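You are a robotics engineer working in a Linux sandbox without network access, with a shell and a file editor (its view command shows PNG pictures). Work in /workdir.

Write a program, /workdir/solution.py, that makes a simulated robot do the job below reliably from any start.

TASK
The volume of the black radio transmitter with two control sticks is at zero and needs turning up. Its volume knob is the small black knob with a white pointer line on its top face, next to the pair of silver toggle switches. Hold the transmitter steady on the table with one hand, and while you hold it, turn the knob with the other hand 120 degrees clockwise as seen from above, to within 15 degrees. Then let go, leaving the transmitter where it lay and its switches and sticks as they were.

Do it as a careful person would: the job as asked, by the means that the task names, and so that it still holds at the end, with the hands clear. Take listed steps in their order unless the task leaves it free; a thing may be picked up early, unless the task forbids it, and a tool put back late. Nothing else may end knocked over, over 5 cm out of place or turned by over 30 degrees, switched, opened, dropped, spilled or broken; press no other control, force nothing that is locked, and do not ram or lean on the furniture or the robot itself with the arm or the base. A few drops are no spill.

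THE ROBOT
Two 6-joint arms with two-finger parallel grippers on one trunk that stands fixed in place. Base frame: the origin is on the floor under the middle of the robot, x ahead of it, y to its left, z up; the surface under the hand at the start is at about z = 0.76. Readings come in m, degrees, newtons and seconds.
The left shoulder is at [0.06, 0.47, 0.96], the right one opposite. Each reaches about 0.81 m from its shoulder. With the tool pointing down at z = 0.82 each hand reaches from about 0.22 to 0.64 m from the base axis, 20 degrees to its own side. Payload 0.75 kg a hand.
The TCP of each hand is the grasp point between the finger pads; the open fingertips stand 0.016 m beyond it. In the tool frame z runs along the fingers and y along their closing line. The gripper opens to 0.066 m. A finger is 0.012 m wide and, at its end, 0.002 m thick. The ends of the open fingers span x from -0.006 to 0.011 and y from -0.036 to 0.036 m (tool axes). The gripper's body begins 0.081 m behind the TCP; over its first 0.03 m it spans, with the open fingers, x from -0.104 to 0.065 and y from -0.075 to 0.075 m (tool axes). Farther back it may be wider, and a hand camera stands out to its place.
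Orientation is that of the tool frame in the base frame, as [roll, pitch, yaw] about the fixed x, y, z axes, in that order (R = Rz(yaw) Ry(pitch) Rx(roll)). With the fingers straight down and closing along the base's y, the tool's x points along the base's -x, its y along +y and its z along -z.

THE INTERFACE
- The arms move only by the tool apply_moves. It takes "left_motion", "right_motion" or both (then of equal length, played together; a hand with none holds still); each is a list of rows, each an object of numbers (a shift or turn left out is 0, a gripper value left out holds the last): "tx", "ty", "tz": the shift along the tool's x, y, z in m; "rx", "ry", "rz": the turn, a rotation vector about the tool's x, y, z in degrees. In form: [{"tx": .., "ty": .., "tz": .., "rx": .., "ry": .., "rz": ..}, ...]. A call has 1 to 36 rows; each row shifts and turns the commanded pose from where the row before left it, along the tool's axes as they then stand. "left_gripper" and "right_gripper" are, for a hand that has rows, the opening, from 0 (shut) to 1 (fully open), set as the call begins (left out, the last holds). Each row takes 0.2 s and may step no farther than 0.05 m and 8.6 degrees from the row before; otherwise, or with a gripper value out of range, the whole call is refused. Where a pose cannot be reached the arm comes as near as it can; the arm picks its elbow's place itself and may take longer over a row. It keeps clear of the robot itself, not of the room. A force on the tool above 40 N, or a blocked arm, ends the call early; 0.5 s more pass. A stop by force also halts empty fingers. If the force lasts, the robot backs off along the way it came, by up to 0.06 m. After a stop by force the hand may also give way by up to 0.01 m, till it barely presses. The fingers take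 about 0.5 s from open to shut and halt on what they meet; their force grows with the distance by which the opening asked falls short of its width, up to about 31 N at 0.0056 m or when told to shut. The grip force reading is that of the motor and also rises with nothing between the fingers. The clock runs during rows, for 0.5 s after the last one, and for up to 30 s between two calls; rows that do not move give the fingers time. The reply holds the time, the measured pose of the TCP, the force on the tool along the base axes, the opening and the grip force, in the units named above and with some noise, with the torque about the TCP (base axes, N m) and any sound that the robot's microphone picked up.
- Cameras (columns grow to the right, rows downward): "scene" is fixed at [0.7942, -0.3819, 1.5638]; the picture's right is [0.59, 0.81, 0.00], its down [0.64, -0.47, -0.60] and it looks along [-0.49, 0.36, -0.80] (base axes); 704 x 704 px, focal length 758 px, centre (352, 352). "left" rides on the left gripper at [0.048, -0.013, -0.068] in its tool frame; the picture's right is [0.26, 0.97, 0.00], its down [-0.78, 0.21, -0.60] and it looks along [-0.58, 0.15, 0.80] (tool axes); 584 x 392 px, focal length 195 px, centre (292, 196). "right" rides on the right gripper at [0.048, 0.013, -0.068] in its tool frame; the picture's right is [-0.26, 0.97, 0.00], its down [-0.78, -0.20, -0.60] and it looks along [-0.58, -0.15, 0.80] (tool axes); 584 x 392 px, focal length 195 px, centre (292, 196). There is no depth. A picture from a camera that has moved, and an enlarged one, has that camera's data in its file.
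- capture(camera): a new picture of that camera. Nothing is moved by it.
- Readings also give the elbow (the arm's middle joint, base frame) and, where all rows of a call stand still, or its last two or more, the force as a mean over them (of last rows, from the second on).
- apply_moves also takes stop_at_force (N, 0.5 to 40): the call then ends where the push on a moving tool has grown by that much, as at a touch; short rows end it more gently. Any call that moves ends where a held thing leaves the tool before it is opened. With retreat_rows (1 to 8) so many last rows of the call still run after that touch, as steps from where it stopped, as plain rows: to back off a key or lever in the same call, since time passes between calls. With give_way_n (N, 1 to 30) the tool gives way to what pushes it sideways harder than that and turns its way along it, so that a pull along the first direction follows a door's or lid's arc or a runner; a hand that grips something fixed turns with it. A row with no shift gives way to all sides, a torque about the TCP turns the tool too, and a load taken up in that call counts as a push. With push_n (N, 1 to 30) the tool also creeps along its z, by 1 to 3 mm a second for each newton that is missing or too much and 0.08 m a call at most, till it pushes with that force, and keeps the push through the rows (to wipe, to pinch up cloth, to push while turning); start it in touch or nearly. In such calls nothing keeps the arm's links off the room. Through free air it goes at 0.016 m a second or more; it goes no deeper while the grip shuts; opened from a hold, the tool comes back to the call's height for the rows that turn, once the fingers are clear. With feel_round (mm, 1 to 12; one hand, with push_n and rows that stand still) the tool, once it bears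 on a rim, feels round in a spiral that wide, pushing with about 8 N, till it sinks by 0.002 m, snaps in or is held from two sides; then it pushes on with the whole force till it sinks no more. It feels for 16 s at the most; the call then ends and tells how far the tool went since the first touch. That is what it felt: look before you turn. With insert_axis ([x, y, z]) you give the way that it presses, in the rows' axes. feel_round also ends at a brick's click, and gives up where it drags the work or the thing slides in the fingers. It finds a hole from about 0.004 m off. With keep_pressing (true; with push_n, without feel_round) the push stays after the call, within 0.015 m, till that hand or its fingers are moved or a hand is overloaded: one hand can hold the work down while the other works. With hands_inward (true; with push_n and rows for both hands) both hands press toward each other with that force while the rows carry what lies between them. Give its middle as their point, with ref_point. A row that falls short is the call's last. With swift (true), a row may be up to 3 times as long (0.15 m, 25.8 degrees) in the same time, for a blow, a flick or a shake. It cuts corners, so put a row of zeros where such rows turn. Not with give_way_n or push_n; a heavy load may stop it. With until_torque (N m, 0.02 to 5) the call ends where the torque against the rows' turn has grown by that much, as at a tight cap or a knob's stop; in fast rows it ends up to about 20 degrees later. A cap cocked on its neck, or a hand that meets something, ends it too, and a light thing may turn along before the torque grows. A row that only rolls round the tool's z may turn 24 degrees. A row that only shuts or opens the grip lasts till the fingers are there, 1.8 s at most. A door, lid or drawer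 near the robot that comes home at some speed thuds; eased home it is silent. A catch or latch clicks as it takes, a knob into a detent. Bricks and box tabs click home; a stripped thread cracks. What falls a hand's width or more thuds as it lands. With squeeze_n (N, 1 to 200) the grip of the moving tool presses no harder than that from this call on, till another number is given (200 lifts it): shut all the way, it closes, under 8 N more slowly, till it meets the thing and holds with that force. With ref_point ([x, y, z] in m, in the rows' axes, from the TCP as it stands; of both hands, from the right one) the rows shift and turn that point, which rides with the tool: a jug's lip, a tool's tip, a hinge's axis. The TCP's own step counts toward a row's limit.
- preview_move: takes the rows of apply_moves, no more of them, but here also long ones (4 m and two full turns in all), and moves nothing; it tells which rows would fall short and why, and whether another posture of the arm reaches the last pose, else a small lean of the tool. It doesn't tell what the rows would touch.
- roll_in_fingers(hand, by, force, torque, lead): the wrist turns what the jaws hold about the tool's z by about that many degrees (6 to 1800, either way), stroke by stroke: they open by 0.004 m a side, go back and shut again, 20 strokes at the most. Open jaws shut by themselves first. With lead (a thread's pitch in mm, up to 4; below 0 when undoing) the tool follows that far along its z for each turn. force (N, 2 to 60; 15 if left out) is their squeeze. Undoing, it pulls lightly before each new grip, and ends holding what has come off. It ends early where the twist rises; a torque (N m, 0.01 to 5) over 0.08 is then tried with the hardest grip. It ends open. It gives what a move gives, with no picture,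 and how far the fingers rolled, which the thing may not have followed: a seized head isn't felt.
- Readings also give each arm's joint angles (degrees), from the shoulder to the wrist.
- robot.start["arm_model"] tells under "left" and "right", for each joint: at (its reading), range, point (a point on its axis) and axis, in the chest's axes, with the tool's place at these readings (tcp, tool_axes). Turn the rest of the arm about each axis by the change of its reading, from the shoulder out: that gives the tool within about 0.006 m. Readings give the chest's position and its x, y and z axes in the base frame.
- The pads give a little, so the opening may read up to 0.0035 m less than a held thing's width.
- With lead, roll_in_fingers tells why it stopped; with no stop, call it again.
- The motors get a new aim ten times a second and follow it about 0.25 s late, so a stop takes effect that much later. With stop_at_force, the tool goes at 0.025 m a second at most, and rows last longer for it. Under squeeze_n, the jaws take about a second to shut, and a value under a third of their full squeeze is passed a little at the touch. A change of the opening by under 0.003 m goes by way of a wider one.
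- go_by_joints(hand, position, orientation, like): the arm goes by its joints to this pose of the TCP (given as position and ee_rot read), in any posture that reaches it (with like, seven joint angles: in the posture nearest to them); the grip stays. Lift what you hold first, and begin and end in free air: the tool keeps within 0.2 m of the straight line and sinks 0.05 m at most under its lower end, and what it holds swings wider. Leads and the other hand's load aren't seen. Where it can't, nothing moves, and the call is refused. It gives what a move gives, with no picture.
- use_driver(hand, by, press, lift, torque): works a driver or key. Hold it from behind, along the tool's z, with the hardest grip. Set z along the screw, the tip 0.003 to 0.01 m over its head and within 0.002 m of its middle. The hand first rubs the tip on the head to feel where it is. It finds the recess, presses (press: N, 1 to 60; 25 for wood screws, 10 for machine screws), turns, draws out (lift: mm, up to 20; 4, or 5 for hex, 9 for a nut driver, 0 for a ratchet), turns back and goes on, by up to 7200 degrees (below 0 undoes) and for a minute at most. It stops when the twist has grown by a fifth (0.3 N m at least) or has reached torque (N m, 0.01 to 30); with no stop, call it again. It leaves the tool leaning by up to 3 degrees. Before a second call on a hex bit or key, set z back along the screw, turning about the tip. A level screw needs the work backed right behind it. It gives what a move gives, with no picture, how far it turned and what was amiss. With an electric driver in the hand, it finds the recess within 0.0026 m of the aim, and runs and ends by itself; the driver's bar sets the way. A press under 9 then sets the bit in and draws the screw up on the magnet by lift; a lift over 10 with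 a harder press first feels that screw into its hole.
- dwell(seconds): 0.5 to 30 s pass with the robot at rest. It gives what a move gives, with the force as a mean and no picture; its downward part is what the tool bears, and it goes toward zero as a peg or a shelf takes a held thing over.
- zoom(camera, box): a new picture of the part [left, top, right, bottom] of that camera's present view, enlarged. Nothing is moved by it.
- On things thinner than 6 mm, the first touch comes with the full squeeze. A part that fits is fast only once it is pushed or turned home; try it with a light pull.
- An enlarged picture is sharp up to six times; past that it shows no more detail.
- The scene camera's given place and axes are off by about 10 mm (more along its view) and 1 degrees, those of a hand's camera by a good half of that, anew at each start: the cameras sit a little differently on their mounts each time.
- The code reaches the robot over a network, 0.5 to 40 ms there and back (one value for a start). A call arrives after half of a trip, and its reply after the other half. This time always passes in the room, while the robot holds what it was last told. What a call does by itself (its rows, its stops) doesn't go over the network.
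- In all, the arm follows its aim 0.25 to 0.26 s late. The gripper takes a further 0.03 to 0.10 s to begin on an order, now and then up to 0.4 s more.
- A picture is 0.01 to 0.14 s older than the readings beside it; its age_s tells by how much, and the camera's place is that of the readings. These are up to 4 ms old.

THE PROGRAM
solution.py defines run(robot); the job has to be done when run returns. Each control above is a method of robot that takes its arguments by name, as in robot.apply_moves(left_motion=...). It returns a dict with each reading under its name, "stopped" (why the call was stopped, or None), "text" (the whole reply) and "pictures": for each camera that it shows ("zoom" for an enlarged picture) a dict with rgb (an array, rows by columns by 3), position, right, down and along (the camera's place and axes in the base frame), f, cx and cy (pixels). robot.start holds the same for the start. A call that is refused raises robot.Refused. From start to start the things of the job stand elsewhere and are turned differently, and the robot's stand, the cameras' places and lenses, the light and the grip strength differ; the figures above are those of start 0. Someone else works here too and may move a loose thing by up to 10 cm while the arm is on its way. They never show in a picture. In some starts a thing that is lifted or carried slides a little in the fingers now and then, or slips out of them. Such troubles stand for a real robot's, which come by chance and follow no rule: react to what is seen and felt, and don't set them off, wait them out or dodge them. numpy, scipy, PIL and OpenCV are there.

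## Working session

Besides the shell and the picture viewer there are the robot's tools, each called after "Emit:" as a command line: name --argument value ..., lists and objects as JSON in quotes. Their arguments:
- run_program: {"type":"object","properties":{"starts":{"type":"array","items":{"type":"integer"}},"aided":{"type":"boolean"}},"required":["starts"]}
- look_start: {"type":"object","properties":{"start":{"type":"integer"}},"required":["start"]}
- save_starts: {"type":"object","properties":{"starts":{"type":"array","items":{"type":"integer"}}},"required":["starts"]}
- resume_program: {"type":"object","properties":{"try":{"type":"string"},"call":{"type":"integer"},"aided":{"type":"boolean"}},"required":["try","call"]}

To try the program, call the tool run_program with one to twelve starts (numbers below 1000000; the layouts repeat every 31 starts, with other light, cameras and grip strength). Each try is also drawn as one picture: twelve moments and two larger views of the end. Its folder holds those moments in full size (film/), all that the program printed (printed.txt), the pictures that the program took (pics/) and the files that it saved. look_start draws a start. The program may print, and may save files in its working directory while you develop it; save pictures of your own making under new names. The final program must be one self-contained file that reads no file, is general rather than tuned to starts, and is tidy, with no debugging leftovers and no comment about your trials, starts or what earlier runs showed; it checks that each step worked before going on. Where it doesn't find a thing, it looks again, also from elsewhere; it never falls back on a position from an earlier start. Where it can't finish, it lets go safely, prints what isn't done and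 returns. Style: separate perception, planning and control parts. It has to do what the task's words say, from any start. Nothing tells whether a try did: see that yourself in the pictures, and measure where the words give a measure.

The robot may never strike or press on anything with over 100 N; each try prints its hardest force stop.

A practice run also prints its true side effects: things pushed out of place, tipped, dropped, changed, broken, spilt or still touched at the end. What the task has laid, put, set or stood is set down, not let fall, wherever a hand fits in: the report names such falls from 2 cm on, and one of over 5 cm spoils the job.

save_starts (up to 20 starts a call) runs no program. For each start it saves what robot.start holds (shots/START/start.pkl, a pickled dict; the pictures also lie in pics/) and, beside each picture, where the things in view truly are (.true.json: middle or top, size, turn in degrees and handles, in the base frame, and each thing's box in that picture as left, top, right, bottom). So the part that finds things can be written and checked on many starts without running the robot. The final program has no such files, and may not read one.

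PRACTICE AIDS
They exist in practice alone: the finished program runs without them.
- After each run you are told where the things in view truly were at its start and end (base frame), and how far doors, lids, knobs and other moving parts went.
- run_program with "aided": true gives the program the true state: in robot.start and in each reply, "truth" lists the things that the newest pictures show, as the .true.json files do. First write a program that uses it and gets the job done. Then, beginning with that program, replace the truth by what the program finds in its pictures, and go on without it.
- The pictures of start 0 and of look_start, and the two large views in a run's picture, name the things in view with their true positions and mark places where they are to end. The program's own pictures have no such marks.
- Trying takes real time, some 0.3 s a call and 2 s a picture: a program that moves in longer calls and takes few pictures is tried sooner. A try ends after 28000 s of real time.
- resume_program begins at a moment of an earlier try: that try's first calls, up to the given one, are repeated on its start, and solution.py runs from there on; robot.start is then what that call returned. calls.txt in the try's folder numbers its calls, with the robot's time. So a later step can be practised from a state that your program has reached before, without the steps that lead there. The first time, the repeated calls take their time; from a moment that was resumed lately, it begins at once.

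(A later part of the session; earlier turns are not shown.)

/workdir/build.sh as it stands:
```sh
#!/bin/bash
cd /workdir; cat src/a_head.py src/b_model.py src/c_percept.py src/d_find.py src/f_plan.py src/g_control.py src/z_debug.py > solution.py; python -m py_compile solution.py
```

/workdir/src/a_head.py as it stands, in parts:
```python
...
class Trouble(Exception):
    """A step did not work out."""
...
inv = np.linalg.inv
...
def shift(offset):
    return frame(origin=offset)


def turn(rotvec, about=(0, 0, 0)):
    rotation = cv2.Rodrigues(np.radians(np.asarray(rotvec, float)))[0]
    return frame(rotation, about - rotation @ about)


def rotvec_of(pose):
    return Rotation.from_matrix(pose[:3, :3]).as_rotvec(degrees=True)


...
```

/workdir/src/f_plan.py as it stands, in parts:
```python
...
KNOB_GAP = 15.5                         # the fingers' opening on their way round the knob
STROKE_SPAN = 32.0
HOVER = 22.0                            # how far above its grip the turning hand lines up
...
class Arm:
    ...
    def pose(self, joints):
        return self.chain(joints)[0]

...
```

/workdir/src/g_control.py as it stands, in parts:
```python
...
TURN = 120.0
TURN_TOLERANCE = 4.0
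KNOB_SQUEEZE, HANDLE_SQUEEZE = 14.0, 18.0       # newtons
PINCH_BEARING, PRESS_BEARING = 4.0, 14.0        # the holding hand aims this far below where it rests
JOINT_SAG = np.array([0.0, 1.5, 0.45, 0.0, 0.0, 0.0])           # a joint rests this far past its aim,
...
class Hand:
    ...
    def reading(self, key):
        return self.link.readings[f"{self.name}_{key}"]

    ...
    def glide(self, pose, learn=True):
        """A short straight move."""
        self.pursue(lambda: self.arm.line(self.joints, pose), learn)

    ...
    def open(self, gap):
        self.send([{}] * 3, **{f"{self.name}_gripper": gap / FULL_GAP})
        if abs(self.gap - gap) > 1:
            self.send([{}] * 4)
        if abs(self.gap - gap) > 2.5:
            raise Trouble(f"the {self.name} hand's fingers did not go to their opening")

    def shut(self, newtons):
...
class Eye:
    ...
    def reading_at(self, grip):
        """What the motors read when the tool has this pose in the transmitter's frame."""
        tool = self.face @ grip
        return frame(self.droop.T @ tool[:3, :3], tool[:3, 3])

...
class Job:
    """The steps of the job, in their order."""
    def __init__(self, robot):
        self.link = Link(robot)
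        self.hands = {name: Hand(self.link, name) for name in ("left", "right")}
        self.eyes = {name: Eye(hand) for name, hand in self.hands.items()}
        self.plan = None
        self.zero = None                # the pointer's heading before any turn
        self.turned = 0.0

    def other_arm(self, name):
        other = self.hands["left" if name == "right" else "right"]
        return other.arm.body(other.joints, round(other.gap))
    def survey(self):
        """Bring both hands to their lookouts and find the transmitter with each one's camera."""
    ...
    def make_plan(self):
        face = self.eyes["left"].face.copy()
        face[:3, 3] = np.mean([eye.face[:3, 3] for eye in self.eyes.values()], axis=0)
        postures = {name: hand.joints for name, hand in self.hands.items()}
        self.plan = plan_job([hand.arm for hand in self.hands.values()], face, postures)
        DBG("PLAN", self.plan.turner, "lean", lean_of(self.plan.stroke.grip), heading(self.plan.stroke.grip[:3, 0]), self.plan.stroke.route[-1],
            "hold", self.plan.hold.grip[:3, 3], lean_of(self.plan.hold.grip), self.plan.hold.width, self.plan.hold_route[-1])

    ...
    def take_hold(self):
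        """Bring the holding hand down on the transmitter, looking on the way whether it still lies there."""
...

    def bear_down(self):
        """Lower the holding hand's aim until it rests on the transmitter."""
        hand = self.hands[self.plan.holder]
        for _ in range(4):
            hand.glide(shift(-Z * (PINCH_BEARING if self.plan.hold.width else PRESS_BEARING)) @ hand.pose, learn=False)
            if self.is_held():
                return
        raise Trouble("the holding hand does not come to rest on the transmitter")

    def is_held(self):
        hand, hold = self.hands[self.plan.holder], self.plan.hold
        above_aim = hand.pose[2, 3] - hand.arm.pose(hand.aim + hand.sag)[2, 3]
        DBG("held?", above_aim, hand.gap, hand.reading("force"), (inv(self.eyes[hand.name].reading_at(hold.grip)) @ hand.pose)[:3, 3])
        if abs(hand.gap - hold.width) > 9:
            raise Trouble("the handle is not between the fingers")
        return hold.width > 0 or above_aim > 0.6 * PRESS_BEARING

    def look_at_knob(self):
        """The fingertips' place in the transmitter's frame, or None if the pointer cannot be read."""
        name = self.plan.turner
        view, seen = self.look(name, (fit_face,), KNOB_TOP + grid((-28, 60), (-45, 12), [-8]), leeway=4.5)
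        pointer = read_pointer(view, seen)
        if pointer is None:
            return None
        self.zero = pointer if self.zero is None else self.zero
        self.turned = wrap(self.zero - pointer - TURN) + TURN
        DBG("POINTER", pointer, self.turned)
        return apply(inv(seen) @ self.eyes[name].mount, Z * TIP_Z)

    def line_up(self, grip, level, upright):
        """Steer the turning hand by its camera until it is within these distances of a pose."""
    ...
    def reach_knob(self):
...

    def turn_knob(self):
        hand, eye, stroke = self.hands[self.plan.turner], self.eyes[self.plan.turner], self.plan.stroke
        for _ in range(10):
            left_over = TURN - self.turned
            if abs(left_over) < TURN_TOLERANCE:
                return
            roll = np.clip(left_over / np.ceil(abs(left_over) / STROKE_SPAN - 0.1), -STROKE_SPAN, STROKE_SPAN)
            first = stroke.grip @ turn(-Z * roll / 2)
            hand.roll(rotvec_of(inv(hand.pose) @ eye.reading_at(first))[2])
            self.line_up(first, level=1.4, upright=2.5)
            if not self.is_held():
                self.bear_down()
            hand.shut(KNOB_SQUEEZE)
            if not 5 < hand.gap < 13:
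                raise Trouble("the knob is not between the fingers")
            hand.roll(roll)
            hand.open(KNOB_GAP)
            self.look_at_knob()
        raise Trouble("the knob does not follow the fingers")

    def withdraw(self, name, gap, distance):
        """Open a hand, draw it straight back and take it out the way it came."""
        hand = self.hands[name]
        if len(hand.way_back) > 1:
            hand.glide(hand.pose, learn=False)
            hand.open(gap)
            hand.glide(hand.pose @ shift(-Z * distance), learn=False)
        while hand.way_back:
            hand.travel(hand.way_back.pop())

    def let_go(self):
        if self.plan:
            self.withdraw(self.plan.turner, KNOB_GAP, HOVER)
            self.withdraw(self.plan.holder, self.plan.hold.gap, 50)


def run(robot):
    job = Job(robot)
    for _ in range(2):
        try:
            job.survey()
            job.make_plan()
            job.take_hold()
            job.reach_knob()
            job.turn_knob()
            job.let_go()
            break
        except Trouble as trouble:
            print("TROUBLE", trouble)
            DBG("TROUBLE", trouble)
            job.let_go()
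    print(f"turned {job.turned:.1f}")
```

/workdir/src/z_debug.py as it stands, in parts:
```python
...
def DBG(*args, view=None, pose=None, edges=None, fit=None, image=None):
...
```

```bash
cd /workdir; cat src/f_plan.py; cat dbg.sh; cat t_plan.py
```

```text
# --------------------------------------------------------------------------
# Planning
# --------------------------------------------------------------------------

REAL_JOINTS = [0, 1, 3, 4, 5, 6]        # of the seven that the robot reports
ELBOW, WRIST_BEND, ROLL = 2, 4, 5
LEAST_BEND, EASY_BEND = 34.0, 58.0      # of the elbow: the straighter it is, the more the hand jitters
PLINTH_FRONT, PLINTH_TOP = 220.0, 875.0     # the plate that carries the arms
POINTING_DOWN = frame(np.diag([1.0, -1.0, -1.0]))

KNOB_GAP = 15.5                         # the fingers' opening on their way round the knob
STROKE_SPAN = 32.0
HOVER = 22.0                            # how far above its grip the turning hand lines up
STANDOFF = 70.0                         # the same for the holding hand


class Arm:
    """The kinematics of one arm, as its motors read."""

    def __init__(self, start, name):
        model = start["arm_model"][name]
        chest = frame(np.transpose(start["chest axes"]), 1000 * np.array(start["chest position"]))
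        self.name = name
        self.home = np.array(model["at"])[REAL_JOINTS]
        self.low, self.high = np.array(model["range"])[REAL_JOINTS].T
        self.points = apply(chest, 1000 * np.array(model["point"])[REAL_JOINTS])
        self.axes = unit(np.array(model["axis"])[REAL_JOINTS] @ chest[:3, :3].T)
        rotation = Rotation.from_matrix(np.transpose(model["tool_axes"])).as_matrix()
        self.tool = chest @ frame(rotation, 1000 * np.array(model["tcp"]))
        self.shoulder = self.points[1]
        self.wrist_in_tool = apply(inv(self.tool), self.points[4])
        self.bends = np.arange(120.0, 15.0, -5.0)
        bent = [np.where(np.arange(6) == ELBOW, bend, self.home) for bend in self.bends]
        self.spans = np.array([np.linalg.norm(self.chain(joints)[1][4] - self.shoulder) for joints in bent])

    def chain(self, joints):
        """The tool's pose, and each joint's point and axis."""
        motion, points, axes = np.eye(4), [], []
        for point, axis, angle in zip(self.points, self.axes, joints - self.home):
            points.append(apply(motion, point))
            axes.append(motion[:3, :3] @ axis)
            motion = motion @ turn(axis * angle, point)
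        return motion @ self.tool, np.array(points), np.array(axes)

    def pose(self, joints):
        return self.chain(joints)[0]

    def bend(self, pose):
        """Roughly how far the elbow is bent with the tool in this pose."""
        return np.interp(np.linalg.norm(apply(pose, self.wrist_in_tool) - self.shoulder), self.spans, self.bends)

    def strain(self, pose):
        """What it costs to work in this pose."""
        bend = self.bend(pose)
        return max(EASY_BEND - bend, 0) ** 2 / 20 if bend >= LEAST_BEND else np.inf

    def solve(self, pose, seed=None):
        """The joints for a pose, nearest to `seed`, or None.  The roll is not held to its range."""
        joints = np.array(self.home if seed is None else seed, float)
        for _ in range(40):
            tool, points, axes = self.chain(joints)
            error = np.r_[np.degrees(pose[:3, 3] - tool[:3, 3]), 200 * rotvec_of(pose @ inv(tool))]
            if abs(error).max() < 0.5:
                inside = (joints >= self.low) & (joints <= self.high)
                return joints if inside[:ROLL].all() else None
            slopes = np.vstack([np.cross(axes, tool[:3, 3] - points).T, 200 * axes.T])
            step = np.linalg.solve(slopes.T @ slopes + np.eye(6), slopes.T @ error)
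            joints += step / max(1.0, abs(step).max() / 25)
            joints[ELBOW] = max(joints[ELBOW], 14.0)
        return None

    def posture(self, pose):
        """The joints for a pose, with room to spare at every joint's ends, or None."""
        joints = self.solve(pose) if self.bend(pose) >= LEAST_BEND - 3 else None
        if joints is None:
            return None
        joints[ROLL] = wrap(joints[ROLL])
        roomy = (joints > self.low + 6) & (joints < self.high - 6)
        return joints if roomy.all() and joints[WRIST_BEND] > 15 else None

    def within_reach(self, pose):
        """The pose, moved level toward the shoulder if it is too far away."""
        offset = apply(pose, self.wrist_in_tool) - self.shoulder
        excess = np.hypot(*offset[:2]) - np.sqrt(self.spans[self.bends <= 45][0] ** 2 - offset[2] ** 2)
        return shift(-max(excess, 0) * unit(offset * (1, 1, 0))) @ pose

    def sweep(self, start, end):
        """Postures, one a row, that turn all joints evenly."""
        poses = [self.pose(joints) for joints in np.linspace(start, end, 11)]
        steps = [inv(a) @ b for a, b in zip(poses, poses[1:])]
        rows = 10 * max(max(np.linalg.norm(step[:3, 3]) / 25, np.linalg.norm(rotvec_of(step)) / 6) for step in steps)
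        return np.linspace(start, end, int(rows) + 2)[1:]

    def line(self, start, pose):
        """Postures, one a row, that take the tool slowly and straight to a pose."""
        origin, path = self.pose(start), [start]
        step = inv(origin) @ pose
        rows = 1 + int(max(np.linalg.norm(step[:3, 3]) / 8, np.linalg.norm(rotvec_of(step)) / 5))
        for part in np.linspace(0, 1, rows + 1)[1:]:
            path.append(self.solve(origin @ shift(part * step[:3, 3]) @ turn(part * rotvec_of(step)), path[-1]))
            if path[-1] is None:
                raise Trouble(f"the {self.name} hand cannot reach far enough")
        return np.array(path[1:])

    def body(self, joints, gap):
        tool, points, _ = self.chain(joints)
        links = [np.linspace(points[a], points[b], 7) for a, b in ((1, 2), (2, 4))]
        return np.vstack([placed_balls(tool, hand_balls(gap)), balls(links, 36)])

    def swept(self, route, gap):
        """The arm's body all along a route of postures."""
        return np.vstack([self.body(joints, gap) for a, b in zip(route, route[1:]) for joints in np.linspace(a, b, 5)])


def leaning(toward, degrees):
    """The turn that tips an upright hand's wrist toward a direction."""
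    return turn(unit(np.cross(Z, toward)) * degrees)


def lean_of(grip):
    return angle_between(grip[:3, 2], -Z)


def misses_plinth(solid):
    return ((solid[:, 0] - solid[:, 3] > PLINTH_FRONT) | (solid[:, 2] - solid[:, 3] > PLINTH_TOP)).all()


def lookout(arm, target, swing=0.0):
    """A high pose on the arm's own side from which its camera sees the target."""
    side = np.sign(arm.shoulder[1])
    place = np.maximum(target + (-50, 240 * side, 220), (300, -np.inf, -np.inf))
    return arm.within_reach(shift(place) @ leaning(side * Y, 25) @ turn(Z * (180 + swing)) @ POINTING_DOWN)


def way_down(arm, pose, height):
    """The postures on the way to a pose: `height` above it, and in it; or None."""
    low = arm.posture(pose)
    high = None if low is None else arm.solve(arm.within_reach(shift(Z * height) @ pose), low)
    return None if high is None or abs(high[ROLL]) > arm.high[ROLL] - 2 else [high, low]


def knob_grip(lean, tool_heading):
    """The tool's pose on the knob, in the transmitter's frame."""
    tip_height = 2.8 + 2 * np.hypot(*lean[:2, 2])
    return (shift((*KNOB_TOP[:2], tip_height)) @ lean @ turn(Z * tool_heading)
            @ POINTING_DOWN @ shift((-1.5, 0, -TIP_Z)))


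# The turning hand rolls within STROKE_SPAN about its `grip`.
Stroke = namedtuple("Stroke", "grip route cost")


def stroke_route(arm, face, grip):
    """The postures on the way to the knob and at both ends of a stroke, or None."""
    first, last = (face @ grip @ turn(Z * end * STROKE_SPAN / 2) for end in (-1, 1))
    route, ends = way_down(arm, face @ grip @ shift(-Z * HOVER), 80), [arm.posture(first), arm.posture(last)]
    fits = route and all(joints is not None and abs(joints[ROLL] - route[0][ROLL]) < 90 for joints in ends)
    return route + ends if fits else None


def knob_leans(arm, face):
    """Leans of the hand that bring the knob within the arm's reach, each with its cost, the cheapest first."""
    toward = apply(inv(face), arm.shoulder) - KNOB_TOP
    leans = [(np.eye(4), 0.0)] + [(leaning(apply(turn(Z * swerve), toward), degrees), degrees ** 2 / 25)
                                  for degrees in range(4, 41, 4) for swerve in (0, -25, 25, -50, 50)]
    costed = [(lean, cost + arm.strain(face @ knob_grip(lean, heading(toward)))) for lean, cost in leans]
    return sorted(costed, key=lambda entry: entry[1])


def stroke_options(arm, face, headings, surcharge):
    """Ever better strokes about one of these headings that keep off the switches."""
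    fingers, limit = fingertip_balls(KNOB_GAP), np.inf
    for lean, lean_cost in knob_leans(arm, face):
        if lean_cost >= limit:
            break
        grips = [knob_grip(lean, tool_heading) for tool_heading in headings]
        rooms = np.array([clearance(placed_balls(grip, fingers), BY_THE_KNOB_BALLS) for grip in grips])
        askew = np.degrees([grip[2, 1] for grip in grips])
        costs = np.where(rooms > 2, lean_cost + askew ** 2 / 8 + 8 * np.maximum(4.5 - rooms, 0), np.inf)
        span = round(STROKE_SPAN / (headings[1] - headings[0])) + 1
        costs = ndimage.maximum_filter1d(costs, span, mode="constant", cval=np.inf)
        for at in np.argsort(costs):
            route = stroke_route(arm, face, grips[at]) if costs[at] < limit else None
            if route:
                limit = costs[at]
                yield Stroke(grips[at], route, limit + surcharge)


def best_strokes(arm, face):
    """The best stroke for the camera on either side of the knob; from the switches' side it sees less."""
    for middle, surcharge in ((-17, 0), (163, 6)):
        yield from list(stroke_options(arm, face, middle + np.arange(-56, 41, 4), surcharge))[-1:]


# The holding hand comes in `gap` wide and ends with `width` between its fingers.
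Hold = namedtuple("Hold", "grip gap width cost")


def pinches():
    """Grips across either handle."""
    for handle, at, pitch, bank, flip in product(HANDLES, (2, 3, 4), range(-60, 61, 10), range(-30, 31, 10), (0, 180)):
        along, width = handle[at - 1, :3] - handle[at + 1, :3], 2 * handle[at, 3]
        grip = (shift(handle[at, :3]) @ turn(Z * heading(along)) @ turn(X * bank) @ turn(Y * pitch)
                @ turn(Z * flip) @ POINTING_DOWN @ shift((-3, 0, 6 - TIP_Z)))
        yield Hold(grip, width + 18, width, lean_of(grip) / 5 + abs(bank) / 5)


def presses(shoulder):
    """Shut fingertips set on a bare spot of the shell."""
    for spot, lean, swerve, roll in product(BARE_SPOTS, range(5, 56, 5), (0, -20, 20), range(0, 360, 30)):
        toward = apply(turn(Z * swerve), shoulder - spot)
        grip = shift(spot) @ leaning(toward, lean) @ turn(Z * roll) @ POINTING_DOWN @ shift((-3.5, 0, -TIP_Z))
        tips = apply(grip, np.vstack([finger_corners(side, 0, 0) for side in (-1, 1)]))
        yield Hold(shift(spot - tips[tips[:, 2].argmin()]) @ grip, 0.0, 0.0, 30 + lean / 3)


def room_round(hand, hold):
    """How far the holding hand keeps off the table, the shell and the controls."""
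    off_table = (hand[:, 2] - hand[:, 3]).min() + FACE_HEIGHT
    off_shell = clearance(hand if hold.width else hand[hand[:, 3] > 1], SHELL_BALLS)
    return min(off_table + 2, off_shell + 3, clearance(hand, CONTROL_BALLS) - 3)


def hold_route(arm, face, hold):
    """The postures on the way into a hold, or None."""
    last = arm.posture(face @ hold.grip)
    route = None if last is None else way_down(arm, face @ hold.grip @ shift(-Z * STANDOFF), 80)
    return route + [last] if route and abs(route[1] - last).max() < 40 else None


Plan = namedtuple("Plan", "turner holder stroke hold hold_route cost")


def plans_with(stroke, turner, holder, face, postures, limit):
    """Ever better plans that use this stroke and cost less than `limit`."""
    waiting = turner.body(postures[turner.name], FULL_GAP)
    turning = turner.swept([postures[turner.name], *stroke.route], KNOB_GAP)
    for hold in sorted([*pinches(), *presses(apply(inv(face), holder.shoulder))], key=lambda hold: hold.cost):
        cost = stroke.cost + hold.cost + holder.strain(face @ hold.grip) / 3
        if cost >= limit:
            continue
        hand = placed_balls(hold.grip, hand_balls(hold.gap))
        room, hand = room_round(hand, hold), placed_balls(face, hand)
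        apart = clearance(turning, hand)
        cost += 2 * max(0, 11 - room) + max(0, 50 - apart) / 2
        if room < 5 or apart < 15 or cost >= limit or not misses_plinth(hand):
            continue
        route = hold_route(holder, face, hold)
        if (route and clearance(turning, holder.body(route[-1], hold.gap)) > 15
                and clearance(waiting, holder.swept([postures[holder.name], *route], hold.gap)) > 25):
            limit = cost
            yield Plan(turner.name, holder.name, stroke, hold, route, cost)


def plan_job(arms, face, postures):
    """Which hand turns and which holds, and how, starting from these postures."""
    choices = [(stroke, *pair) for pair in (arms, arms[::-1]) for stroke in best_strokes(pair[0], face)]
    plans = []
    for stroke, turner, holder in sorted(choices, key=lambda choice: choice[0].cost):
        limit = plans[-1].cost if plans else np.inf
        if stroke.cost < limit:
            plans += plans_with(stroke, turner, holder, face, postures, limit)
    if not plans:
        raise Trouble("the hands cannot reach both the knob and a place to hold the transmitter")
    return plans[-1]


#!/bin/bash
# dbg.sh rundir [full]
f=$(ls -d /workdir/runs/$1 /workdir/runs/$1_* 2>/dev/null | head -1)/debug.txt
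if [ "$2" = full ]; then sed 's/  */ /g; s/\[ /[/g; s/ \]/]/g' $f | cut -c1-220
else sed 's/  */ /g; s/\[ /[/g; s/ \]/]/g; s/moved.*err/err/; s/ F \[.*\] t/ t/; s/droop.*tool/tool/' $f | grep -v -e ' pointer' -e ' shut' | cut -c1-200; fi
from dev import *
import time,sys
exec(''.join(open(f'src/{f}.py').read() for f in('a_head','b_model','f_plan')))
for i in map(int,sys.argv[1:]):
    s=pickle.load(open(f'shots/{i}/start.pkl','rb')); arms=[Arm(s,h) for h in('left','right')]
    P=POSES[i%31]; TX=frame(Rz(P[2]),[P[0]*1000,P[1]*1000,811.5]); t=time.time()
    post={a.name:a.posture(lookout(a,TX[:3,3])) for a in arms}
    try: p=plan_job(arms,TX,post)
    except Trouble as e: print(i,e); continue
    a=arms[p.turner=='right']; b=arms[p.turner!='right']; g=p.hold.grip
    room=clearance(a.swept([post[a.name],*p.stroke.route],KNOB_GAP),b.body(p.hold_route[-1],p.hold.gap))
    k=p.stroke.grip
    print(i,round(P[2]),p.turner[0],'lean',round(lean_of(k)),'ask',round(np.degrees(k[2,1])),'hd',round(heading(k[:3,0])),'elb',round(p.stroke.route[-1][2]),'c',round(p.stroke.cost),'| hold',g[:3,3].round(),'lean',round(lean_of(g)),'w',p.hold.width,'c',round(p.cost-p.stroke.cost),'elb',round(p.hold_route[-1][2]),'room',round(room),round(time.time()-t),flush=True)
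```

```bash
cd /workdir; ls runs | tail -8; for r in 015 016; do ./dbg.sh $r full | grep -e 'held?' -e PLAN | head -8; done; cp -r src src_bak_ctx7
```

```text
013_start12
014_start12
015_start12
016_start12
017_start0
017_start1
017_start16
017_start3
8 PLAN right lean 0.0 -17.000000000000004 [55.17 41.57 71.05 0.01 67.34 167.92] hold [88.36 -62.93 -25.] 0.0 29.0 [40.88 50.39 63.13 0.05 66.5 63.71]
21 held? 3.594028177610312 25.8 [-13.6, 10.6, 0.7] [0.66 0.21 0.12]
48 held? 3.672289042206444 25.8 [-6.0, 4.1, 0.0] [0.3 -0.31 0.03]
59 held? 3.5984929494720745 25.8 [-2.8, 1.9, 0.2] [0.2 -0.51 0.1]
70 held? 3.6084177263771835 25.8 [-2.0, 0.9, 0.6] [0.14 -0.54 0.09]
81 held? 3.4645261136581667 25.7 [-1.2, -0.1, 0.4] [-0.24 -0.22 0.2]
```

```bash
cd /workdir; ./dbg.sh 017_start0 full | grep -v -e ' fit ' -e pointer -e shut | head -50
```

```text
1 fingers 102 108 0.14
2 fingers 97 108 0.19
5 left face [561.16 -38.8 807.54] 71.6 change [-2.84 -16.8 -3.96] droop [-2.29 1.08 0.] tool [212.22 124.95 219.07]
7 right face [556.07 -39.63 814.02] 69.2 change [-1.93 -17.63 2.52] droop [-1.83 -0.84 0.] tool [-241.17 -38.36 210.42]
8 PLAN right lean 3.99999999999995 163.0611116163428 [46.27 55.26 44.94 -3.19 77.35 8.29] hold [92.28 -39.95 -5.84] 54.99999999999999 0.0 [31.72 61.65 54.15 61.45 24.21 24.43]
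9 left moved [6.59 11.94 11.94 34.96 -54.85 6.06] miss [-0.01 0.1 -0.25 -0.56 0.06 0.64] sag [1.5 0.45] fr [1.2 0.35] err [0.67 0.15 -0.13] F [2.6, -0.4, -1.1] t 28.3
11 left face [549.94 -43.26 807.18] 70.3 change [-11.22 -4.47 -0.36] droop [-1.54 0.26 0.] tool [135.58 -0.01 117.78]
12 left moved [0.78 7.76 2.37 16.7 -4.18 -20.26] miss [-0.06 -0.04 0.23 -0.8 -0.22 0.96] sag [1.52 0.4] fr [1.18 0.4] err [-0.21 2.01 -2.01] F [-5.8, 3.5, -0.8] t 32.7
14 left face [547.87 -41.62 807.49] 70.2 change [-2.07 1.64 0.31] droop [-1.55 0.43 0.] tool [129.58 2.88 31.99]
15 left moved [1.53 6.41 -8.79 -3.92 -0.33 4.92] miss [-0.03 -0.16 0.04 -0.88 0.14 1.18] sag [1.51 0.45] fr [1.19 0.35] err [-0.29 0.66 0.59] F [-6.0, 5.3, 2.2] t 35.1
17 left face [548.39 -41.92 807.87] 70.3 change [0.52 -0.3 0.38] droop [-1.56 0.62 0.] tool [111.03 -16.94 14.43]
18 left moved [1.45 7.21 -11.59 -8.9 0.6 10.4] miss [0.03 -0.01 -0.01 -0.59 0.22 0.5] sag [1.48 0.45] fr [1.22 0.36] err [-0.87 -0.02 -0.63] F [-1.0, 1.3, 0.9] t 38.9
19 left moved [0. 1.68 -0.52 2.28 -0.58 -2.49] miss [0.04 -0.68 -0.5 -0.67 0.08 0.59] sag [1.48 0.45] fr [1.22 0.36] err [2.85 -2.12 11.22] F [2.4, -0.9, 2.5] t 40.5
20 held? 11.21987860351544 0.1 [2.4, -0.9, 2.5] [-0.04 -3.82 0.8]
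21 right moved [32.85 23.28 -25.6 -27.24 4.26 -20.06] miss [-0.09 -0.31 -0.1 0.03 0.06 -0.14] sag [1.5 0.45] fr [1.2 0.35] err [0.76 -0.38 3.53] F [6.9, 6.6, 4.6] t 45.5
23 right face [554.89 -41.47 811.97] 68.6 change [-1.18 -1.84 -2.05] droop [-1.21 -1.74 0.] tool [-63.04 80.8 123.24]
24 right moved [-0.11 9.22 -1.71 1.94 -6.68 3.02] miss [0.04 -0.14 0.48 0.07 -0.43 0.18] sag [1.44 0.43] fr [1.26 0.33] err [-0.66 0.31 -1.07] F [-2.9, -3.4, -1.6] t 50.4
26 right face [555.17 -41.9 811.74] 68.3 change [0.28 -0.43 -0.23] droop [-1.25 -1.43 0.] tool [-43.24 79.66 40.06]
28 POINTER 90.96693123888308 0.0
29 line up [-0.05 1.01 -0.84]
30 right moved [-0.05 0.69 0.82 -0.29 -1.64 0.18] miss [-0.02 0.29 -0.28 0. 0.13 -0.08] sag [1.41 0.5] fr [1.29 0.4] err [0.21 -0.02 -1.48] F [-12.2, -12.8, -3.5] t 52.5
32 right face [555.32 -42.13 811.49] 68.2 change [0.15 -0.22 -0.25] droop [-1.27 -1.3 0.] tool [-42.91 77.88 27.69]
34 POINTER 90.74967594272839 0.21725529615468986
35 line up [0.03 0. -1.24]
36 right moved [-0.02 0.31 1.09 -0.1 -1.65 0.19] miss [0.04 0.43 -0.32 -0.03 0.24 -0.19] sag [1.47 0.44] fr [1.23 0.46] err [-0.49 -0.09 -2.71] F [-7.8, -8.0, -3.2] t 54.7
38 right face [554.9 -42.1 812.39] 68.3 change [-0.42 0.03 0.9] droop [-1.53 -1.6 0.] tool [-42.87 77.31 15.34]
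40 POINTER 91.02500462007288 -0.05807338118979999
41 line up [-0.18 -0.01 -3.61]
42 right moved [-0.16 -0.58 0.43 0.45 -0.19 -0.07] miss [0. 0.33 0.07 -0.04 -0.23 -0.03] sag [1.55 0.38] fr [1.15 0.52] err [-0.1 -0.21 -3.64] F [10.5, 12.2, -1.2] t 56.6
43 right moved [-0. -0.33 -0.06 0.04 0.23 0.03] miss [0.02 0.3 -0.04 -0.03 -0.01 -0.03] sag [1.62 0.39] fr [1.21 0.51] err [-0.43 -0.27 -2.89] F [14.0, 13.3, -0.4] t 57.9
44 right moved [-0.02 -0.3 0.03 0.03 0.01 0.03] miss [-0.01 0.21 0.27 -0.04 -0.31 -0.03] sag [1.68 0.39] fr [1.27 0.51] err [-0.26 -0.56 -3.48] F [18.1, 17.6, -0.1] t 59.3
45 right moved [0.01 -0.21 -0.27 0.04 0.31 0.03] miss [0.03 -0.07 -0.14 0.07 0.02 -0.03] sag [1.72 0.39] fr [1.31 0.51] err [0.13 0.88 1.43] F [9.2, 9.4, 0.3] t 60.6
47 right face [554.96 -42.21 812.51] 68.3 change [0.06 -0.12 0.12] droop [-1.46 -1.53 0.] tool [-41.83 77.59 20.26]
49 POINTER 91.32030674059759 -0.3533755017145097
50 line up [1.07 0.36 1.31]
52 right face [555.69 -42.44 811.21] 68.0 change [0.74 -0.23 -1.29] droop [-0.91 -1.4 0.] tool [-42.74 77.92 21.11]
54 POINTER 89.6697369466881 1.2971942921949733
55 line up [0.27 0.77 2.16]
56 held? 11.090891540364737 0.1 [-1.7, 1.3, 4.3] [-0.01 -3.85 1.06]
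59 right face [555.15 -42.2 811.53] 68.2 change [-0.54 0.24 0.31] droop [-1.14 -1.25 0.] tool [-42.36 77.25 21.08]
61 POINTER 59.915444467191236 31.05148677169184
63 right face [555.61 -42.61 811.22] 68.0 change [0.46 -0.42 -0.31] droop [-0.93 -1.47 0.] tool [-41.87 77.8 22.71]
65 POINTER 59.87919797555578 31.087733263327294
66 line up [1.2 0.6 3.76]
67 right moved [0.08 0.86 -0.96 -0.5 0.86 0.03] miss [-0.02 -0.35 0.1 -0.08 -0.12 -0.13] sag [1.71 0.36] fr [1.3 0.48] err [0.87 0.23 3.05] F [-5.9, -6.8, -1.2] t 71.4
68 right moved [0.02 0.35 -0.1 0.08 0.12 0.13] miss [-0.01 0.03 -0.44 0.02 0.16 -0.13] sag [1.64 0.38] fr [1.37 0.5] err [0.94 0.89 2.03] F [-2.6, -2.9, -0.9] t 72.8
69 right moved [0.01 -0.03 0.44 -0.02 -0.16 0.13] miss [-0.03 0.04 0.28 0.02 -0.13 -0.13] sag [1.64 0.31] fr [1.37 0.43] err [-0.45 -0.78 -1.86] F [-8.8, -10.0, -2.5] t 74.1
70 right moved [0.03 -0.04 -0.28 -0.01 0.13 0.13] miss [-0.01 0.03 0.29 -0.08 -0.42 -0.13] sag [1.64 0.37] fr [1.37 0.37] err [0.37 -0.17 -1.77] F [16.5, 15.6, -0.3] t 75.5
71 right moved [0.01 -0.03 -0.29 0.08 0.42 0.12] miss [-0.01 0.01 -0.1 -0.08 -0.1 -0.12] sag [1.64 0.43] fr [1.37 0.43] err [0.82 0.28 0.49] F [11.9, 11.0, 0.9] t 76.8
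73 right face [555.92 -42.36 811.] 68.1 change [0.31 0.25 -0.22] droop [-0.88 -1.34 0.] tool [-42.46 76.88 19.66]
```

```bash
cd /workdir; python - <<'E'
import re
p='src/f_plan.py'; s=open(p).read()
s=s.replace("""    place = np.maximum(target + (-50, 240 * side, 220), (300, -np.inf, -np.inf))
""","""    place = np.clip(target[0] - 50, 300, 520), target[1] + 240 * side, target[2] + 220
""")
open(p,'w').write(s)
p='src/g_control.py'; s=open(p).read()
s=s.replace("PINCH_BEARING, PRESS_BEARING = 4.0, 14.0  ","PINCH_BEARING, PRESS_BEARING = 4.0, 24.0  ")
s=s.replace("TURN_TOLERANCE = 4.0\n","TURN_TOLERANCE = 4.0\nATTEMPTS = 5\n")
a=s.index("    def bear_down(self):"); b=s.index("    def look_at_knob(self):")
s=s[:a]+'''    def bear_down(self):
        """Lower the holding hand's aim until it rests firmly on the transmitter."""
        hand = self.hands[self.plan.holder]
        for depth in (PINCH_BEARING,) if self.plan.hold.width else (PRESS_BEARING / 2, PRESS_BEARING, PRESS_BEARING):
            hand.glide(shift(-Z * depth) @ hand.pose, learn=False)
            if self.is_held():
                return
        raise Trouble("the holding hand does not come to rest on the transmitter")

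    def is_held(self):
        hand, hold = self.hands[self.plan.holder], self.plan.hold
        astray = hand.pose[:3, 3] - self.eyes[hand.name].reading_at(hold.grip)[:3, 3]
        above_aim = hand.pose[2, 3] - hand.arm.pose(hand.aim + hand.sag)[2, 3]
        DBG("held?", above_aim, hand.gap, hand.reading("force"), astray)
        if abs(hand.gap - hold.width) > 9 or np.linalg.norm(astray) > 15:
            raise Trouble("the holding hand has missed its place on the transmitter")
        return hold.width > 0 or above_aim > 0.65 * PRESS_BEARING

'''+s[b:]
a=s.index("    def turn_knob(self):"); b=s.index("    def withdraw(self")
s=s[:a]+'''    def turn_knob(self):
        """Turn stroke by stroke, then lift the hand off the knob and read the pointer once more."""
        hand, eye, stroke = self.hands[self.plan.turner], self.eyes[self.plan.turner], self.plan.stroke
        for _ in range(10):
            left_over = TURN - self.turned
            if abs(left_over) < TURN_TOLERANCE:
                break
            roll = np.clip(left_over / np.ceil(abs(left_over) / STROKE_SPAN - 0.1), -STROKE_SPAN, STROKE_SPAN)
            first = stroke.grip @ turn(-Z * roll / 2)
            hand.roll(rotvec_of(inv(hand.pose) @ eye.reading_at(first))[2])
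            self.line_up(first, level=1.4, upright=2.5)
            if not self.is_held():
                self.bear_down()
            hand.shut(KNOB_SQUEEZE)
            if not 5 < hand.gap < 13:
                raise Trouble("the knob is not between the fingers")
            hand.roll(roll)
            self.turned += roll
            hand.open(KNOB_GAP)
            self.look_at_knob()
        hand.glide(hand.pose @ shift(-Z * HOVER), learn=False)
        if self.look_at_knob() is None:
            raise Trouble("the knob's pointer cannot be read")
        if abs(TURN - self.turned) > 2 * TURN_TOLERANCE:
            raise Trouble("the knob does not follow the fingers")
        self.done = True

'''+s[b:]
s=s.replace("""        self.turned = 0.0

""","""        self.turned = 0.0
        self.done = False

""")
a=s.index("    def let_go(self):")
s=s[:a]+'''    def let_go(self):
        if self.plan:
            self.withdraw(self.plan.turner, KNOB_GAP, HOVER)
            self.withdraw(self.plan.holder, self.plan.hold.gap, 50)

    def attempt(self):
        """Let go of whatever is still held, and go through the job from its beginning."""
        self.let_go()
        if not self.done:
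            self.survey()
            self.make_plan()
            self.take_hold()
            self.reach_knob()
            self.turn_knob()
            self.let_go()


def run(robot):
    job = Job(robot)
    for _ in range(ATTEMPTS):
        try:
            job.attempt()
            print(f"Done: the knob is turned {job.turned:.0f} degrees clockwise and the hands are clear.")
            return
        except Trouble as trouble:
            DBG("TROUBLE", trouble)
            print(f"Breaking off: {trouble}.")
    try:
        job.let_go()
    except Trouble as trouble:
        print(f"Not done: the hands are not clear of the transmitter, as {trouble}.")
    if not job.done:
        print(f"Not done: the knob is turned about {job.turned:.0f} of {TURN:.0f} degrees.")


'''
open(p,'w').write(s)
E
./build.sh; tail -50 src/g_control.py | head -20
```

```text
            raise Trouble("the knob's pointer cannot be read")
        if abs(TURN - self.turned) > 2 * TURN_TOLERANCE:
            raise Trouble("the knob does not follow the fingers")
        self.done = True

    def withdraw(self, name, gap, distance):
        """Open a hand, draw it straight back and take it out the way it came."""
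        hand = self.hands[name]
        if len(hand.way_back) > 1:
            hand.glide(hand.pose, learn=False)
            hand.open(gap)
            hand.glide(hand.pose @ shift(-Z * distance), learn=False)
        while hand.way_back:
            hand.travel(hand.way_back.pop())

    def let_go(self):
        if self.plan:
            self.withdraw(self.plan.turner, KNOB_GAP, HOVER)
            self.withdraw(self.plan.holder, self.plan.hold.gap, 50)
```

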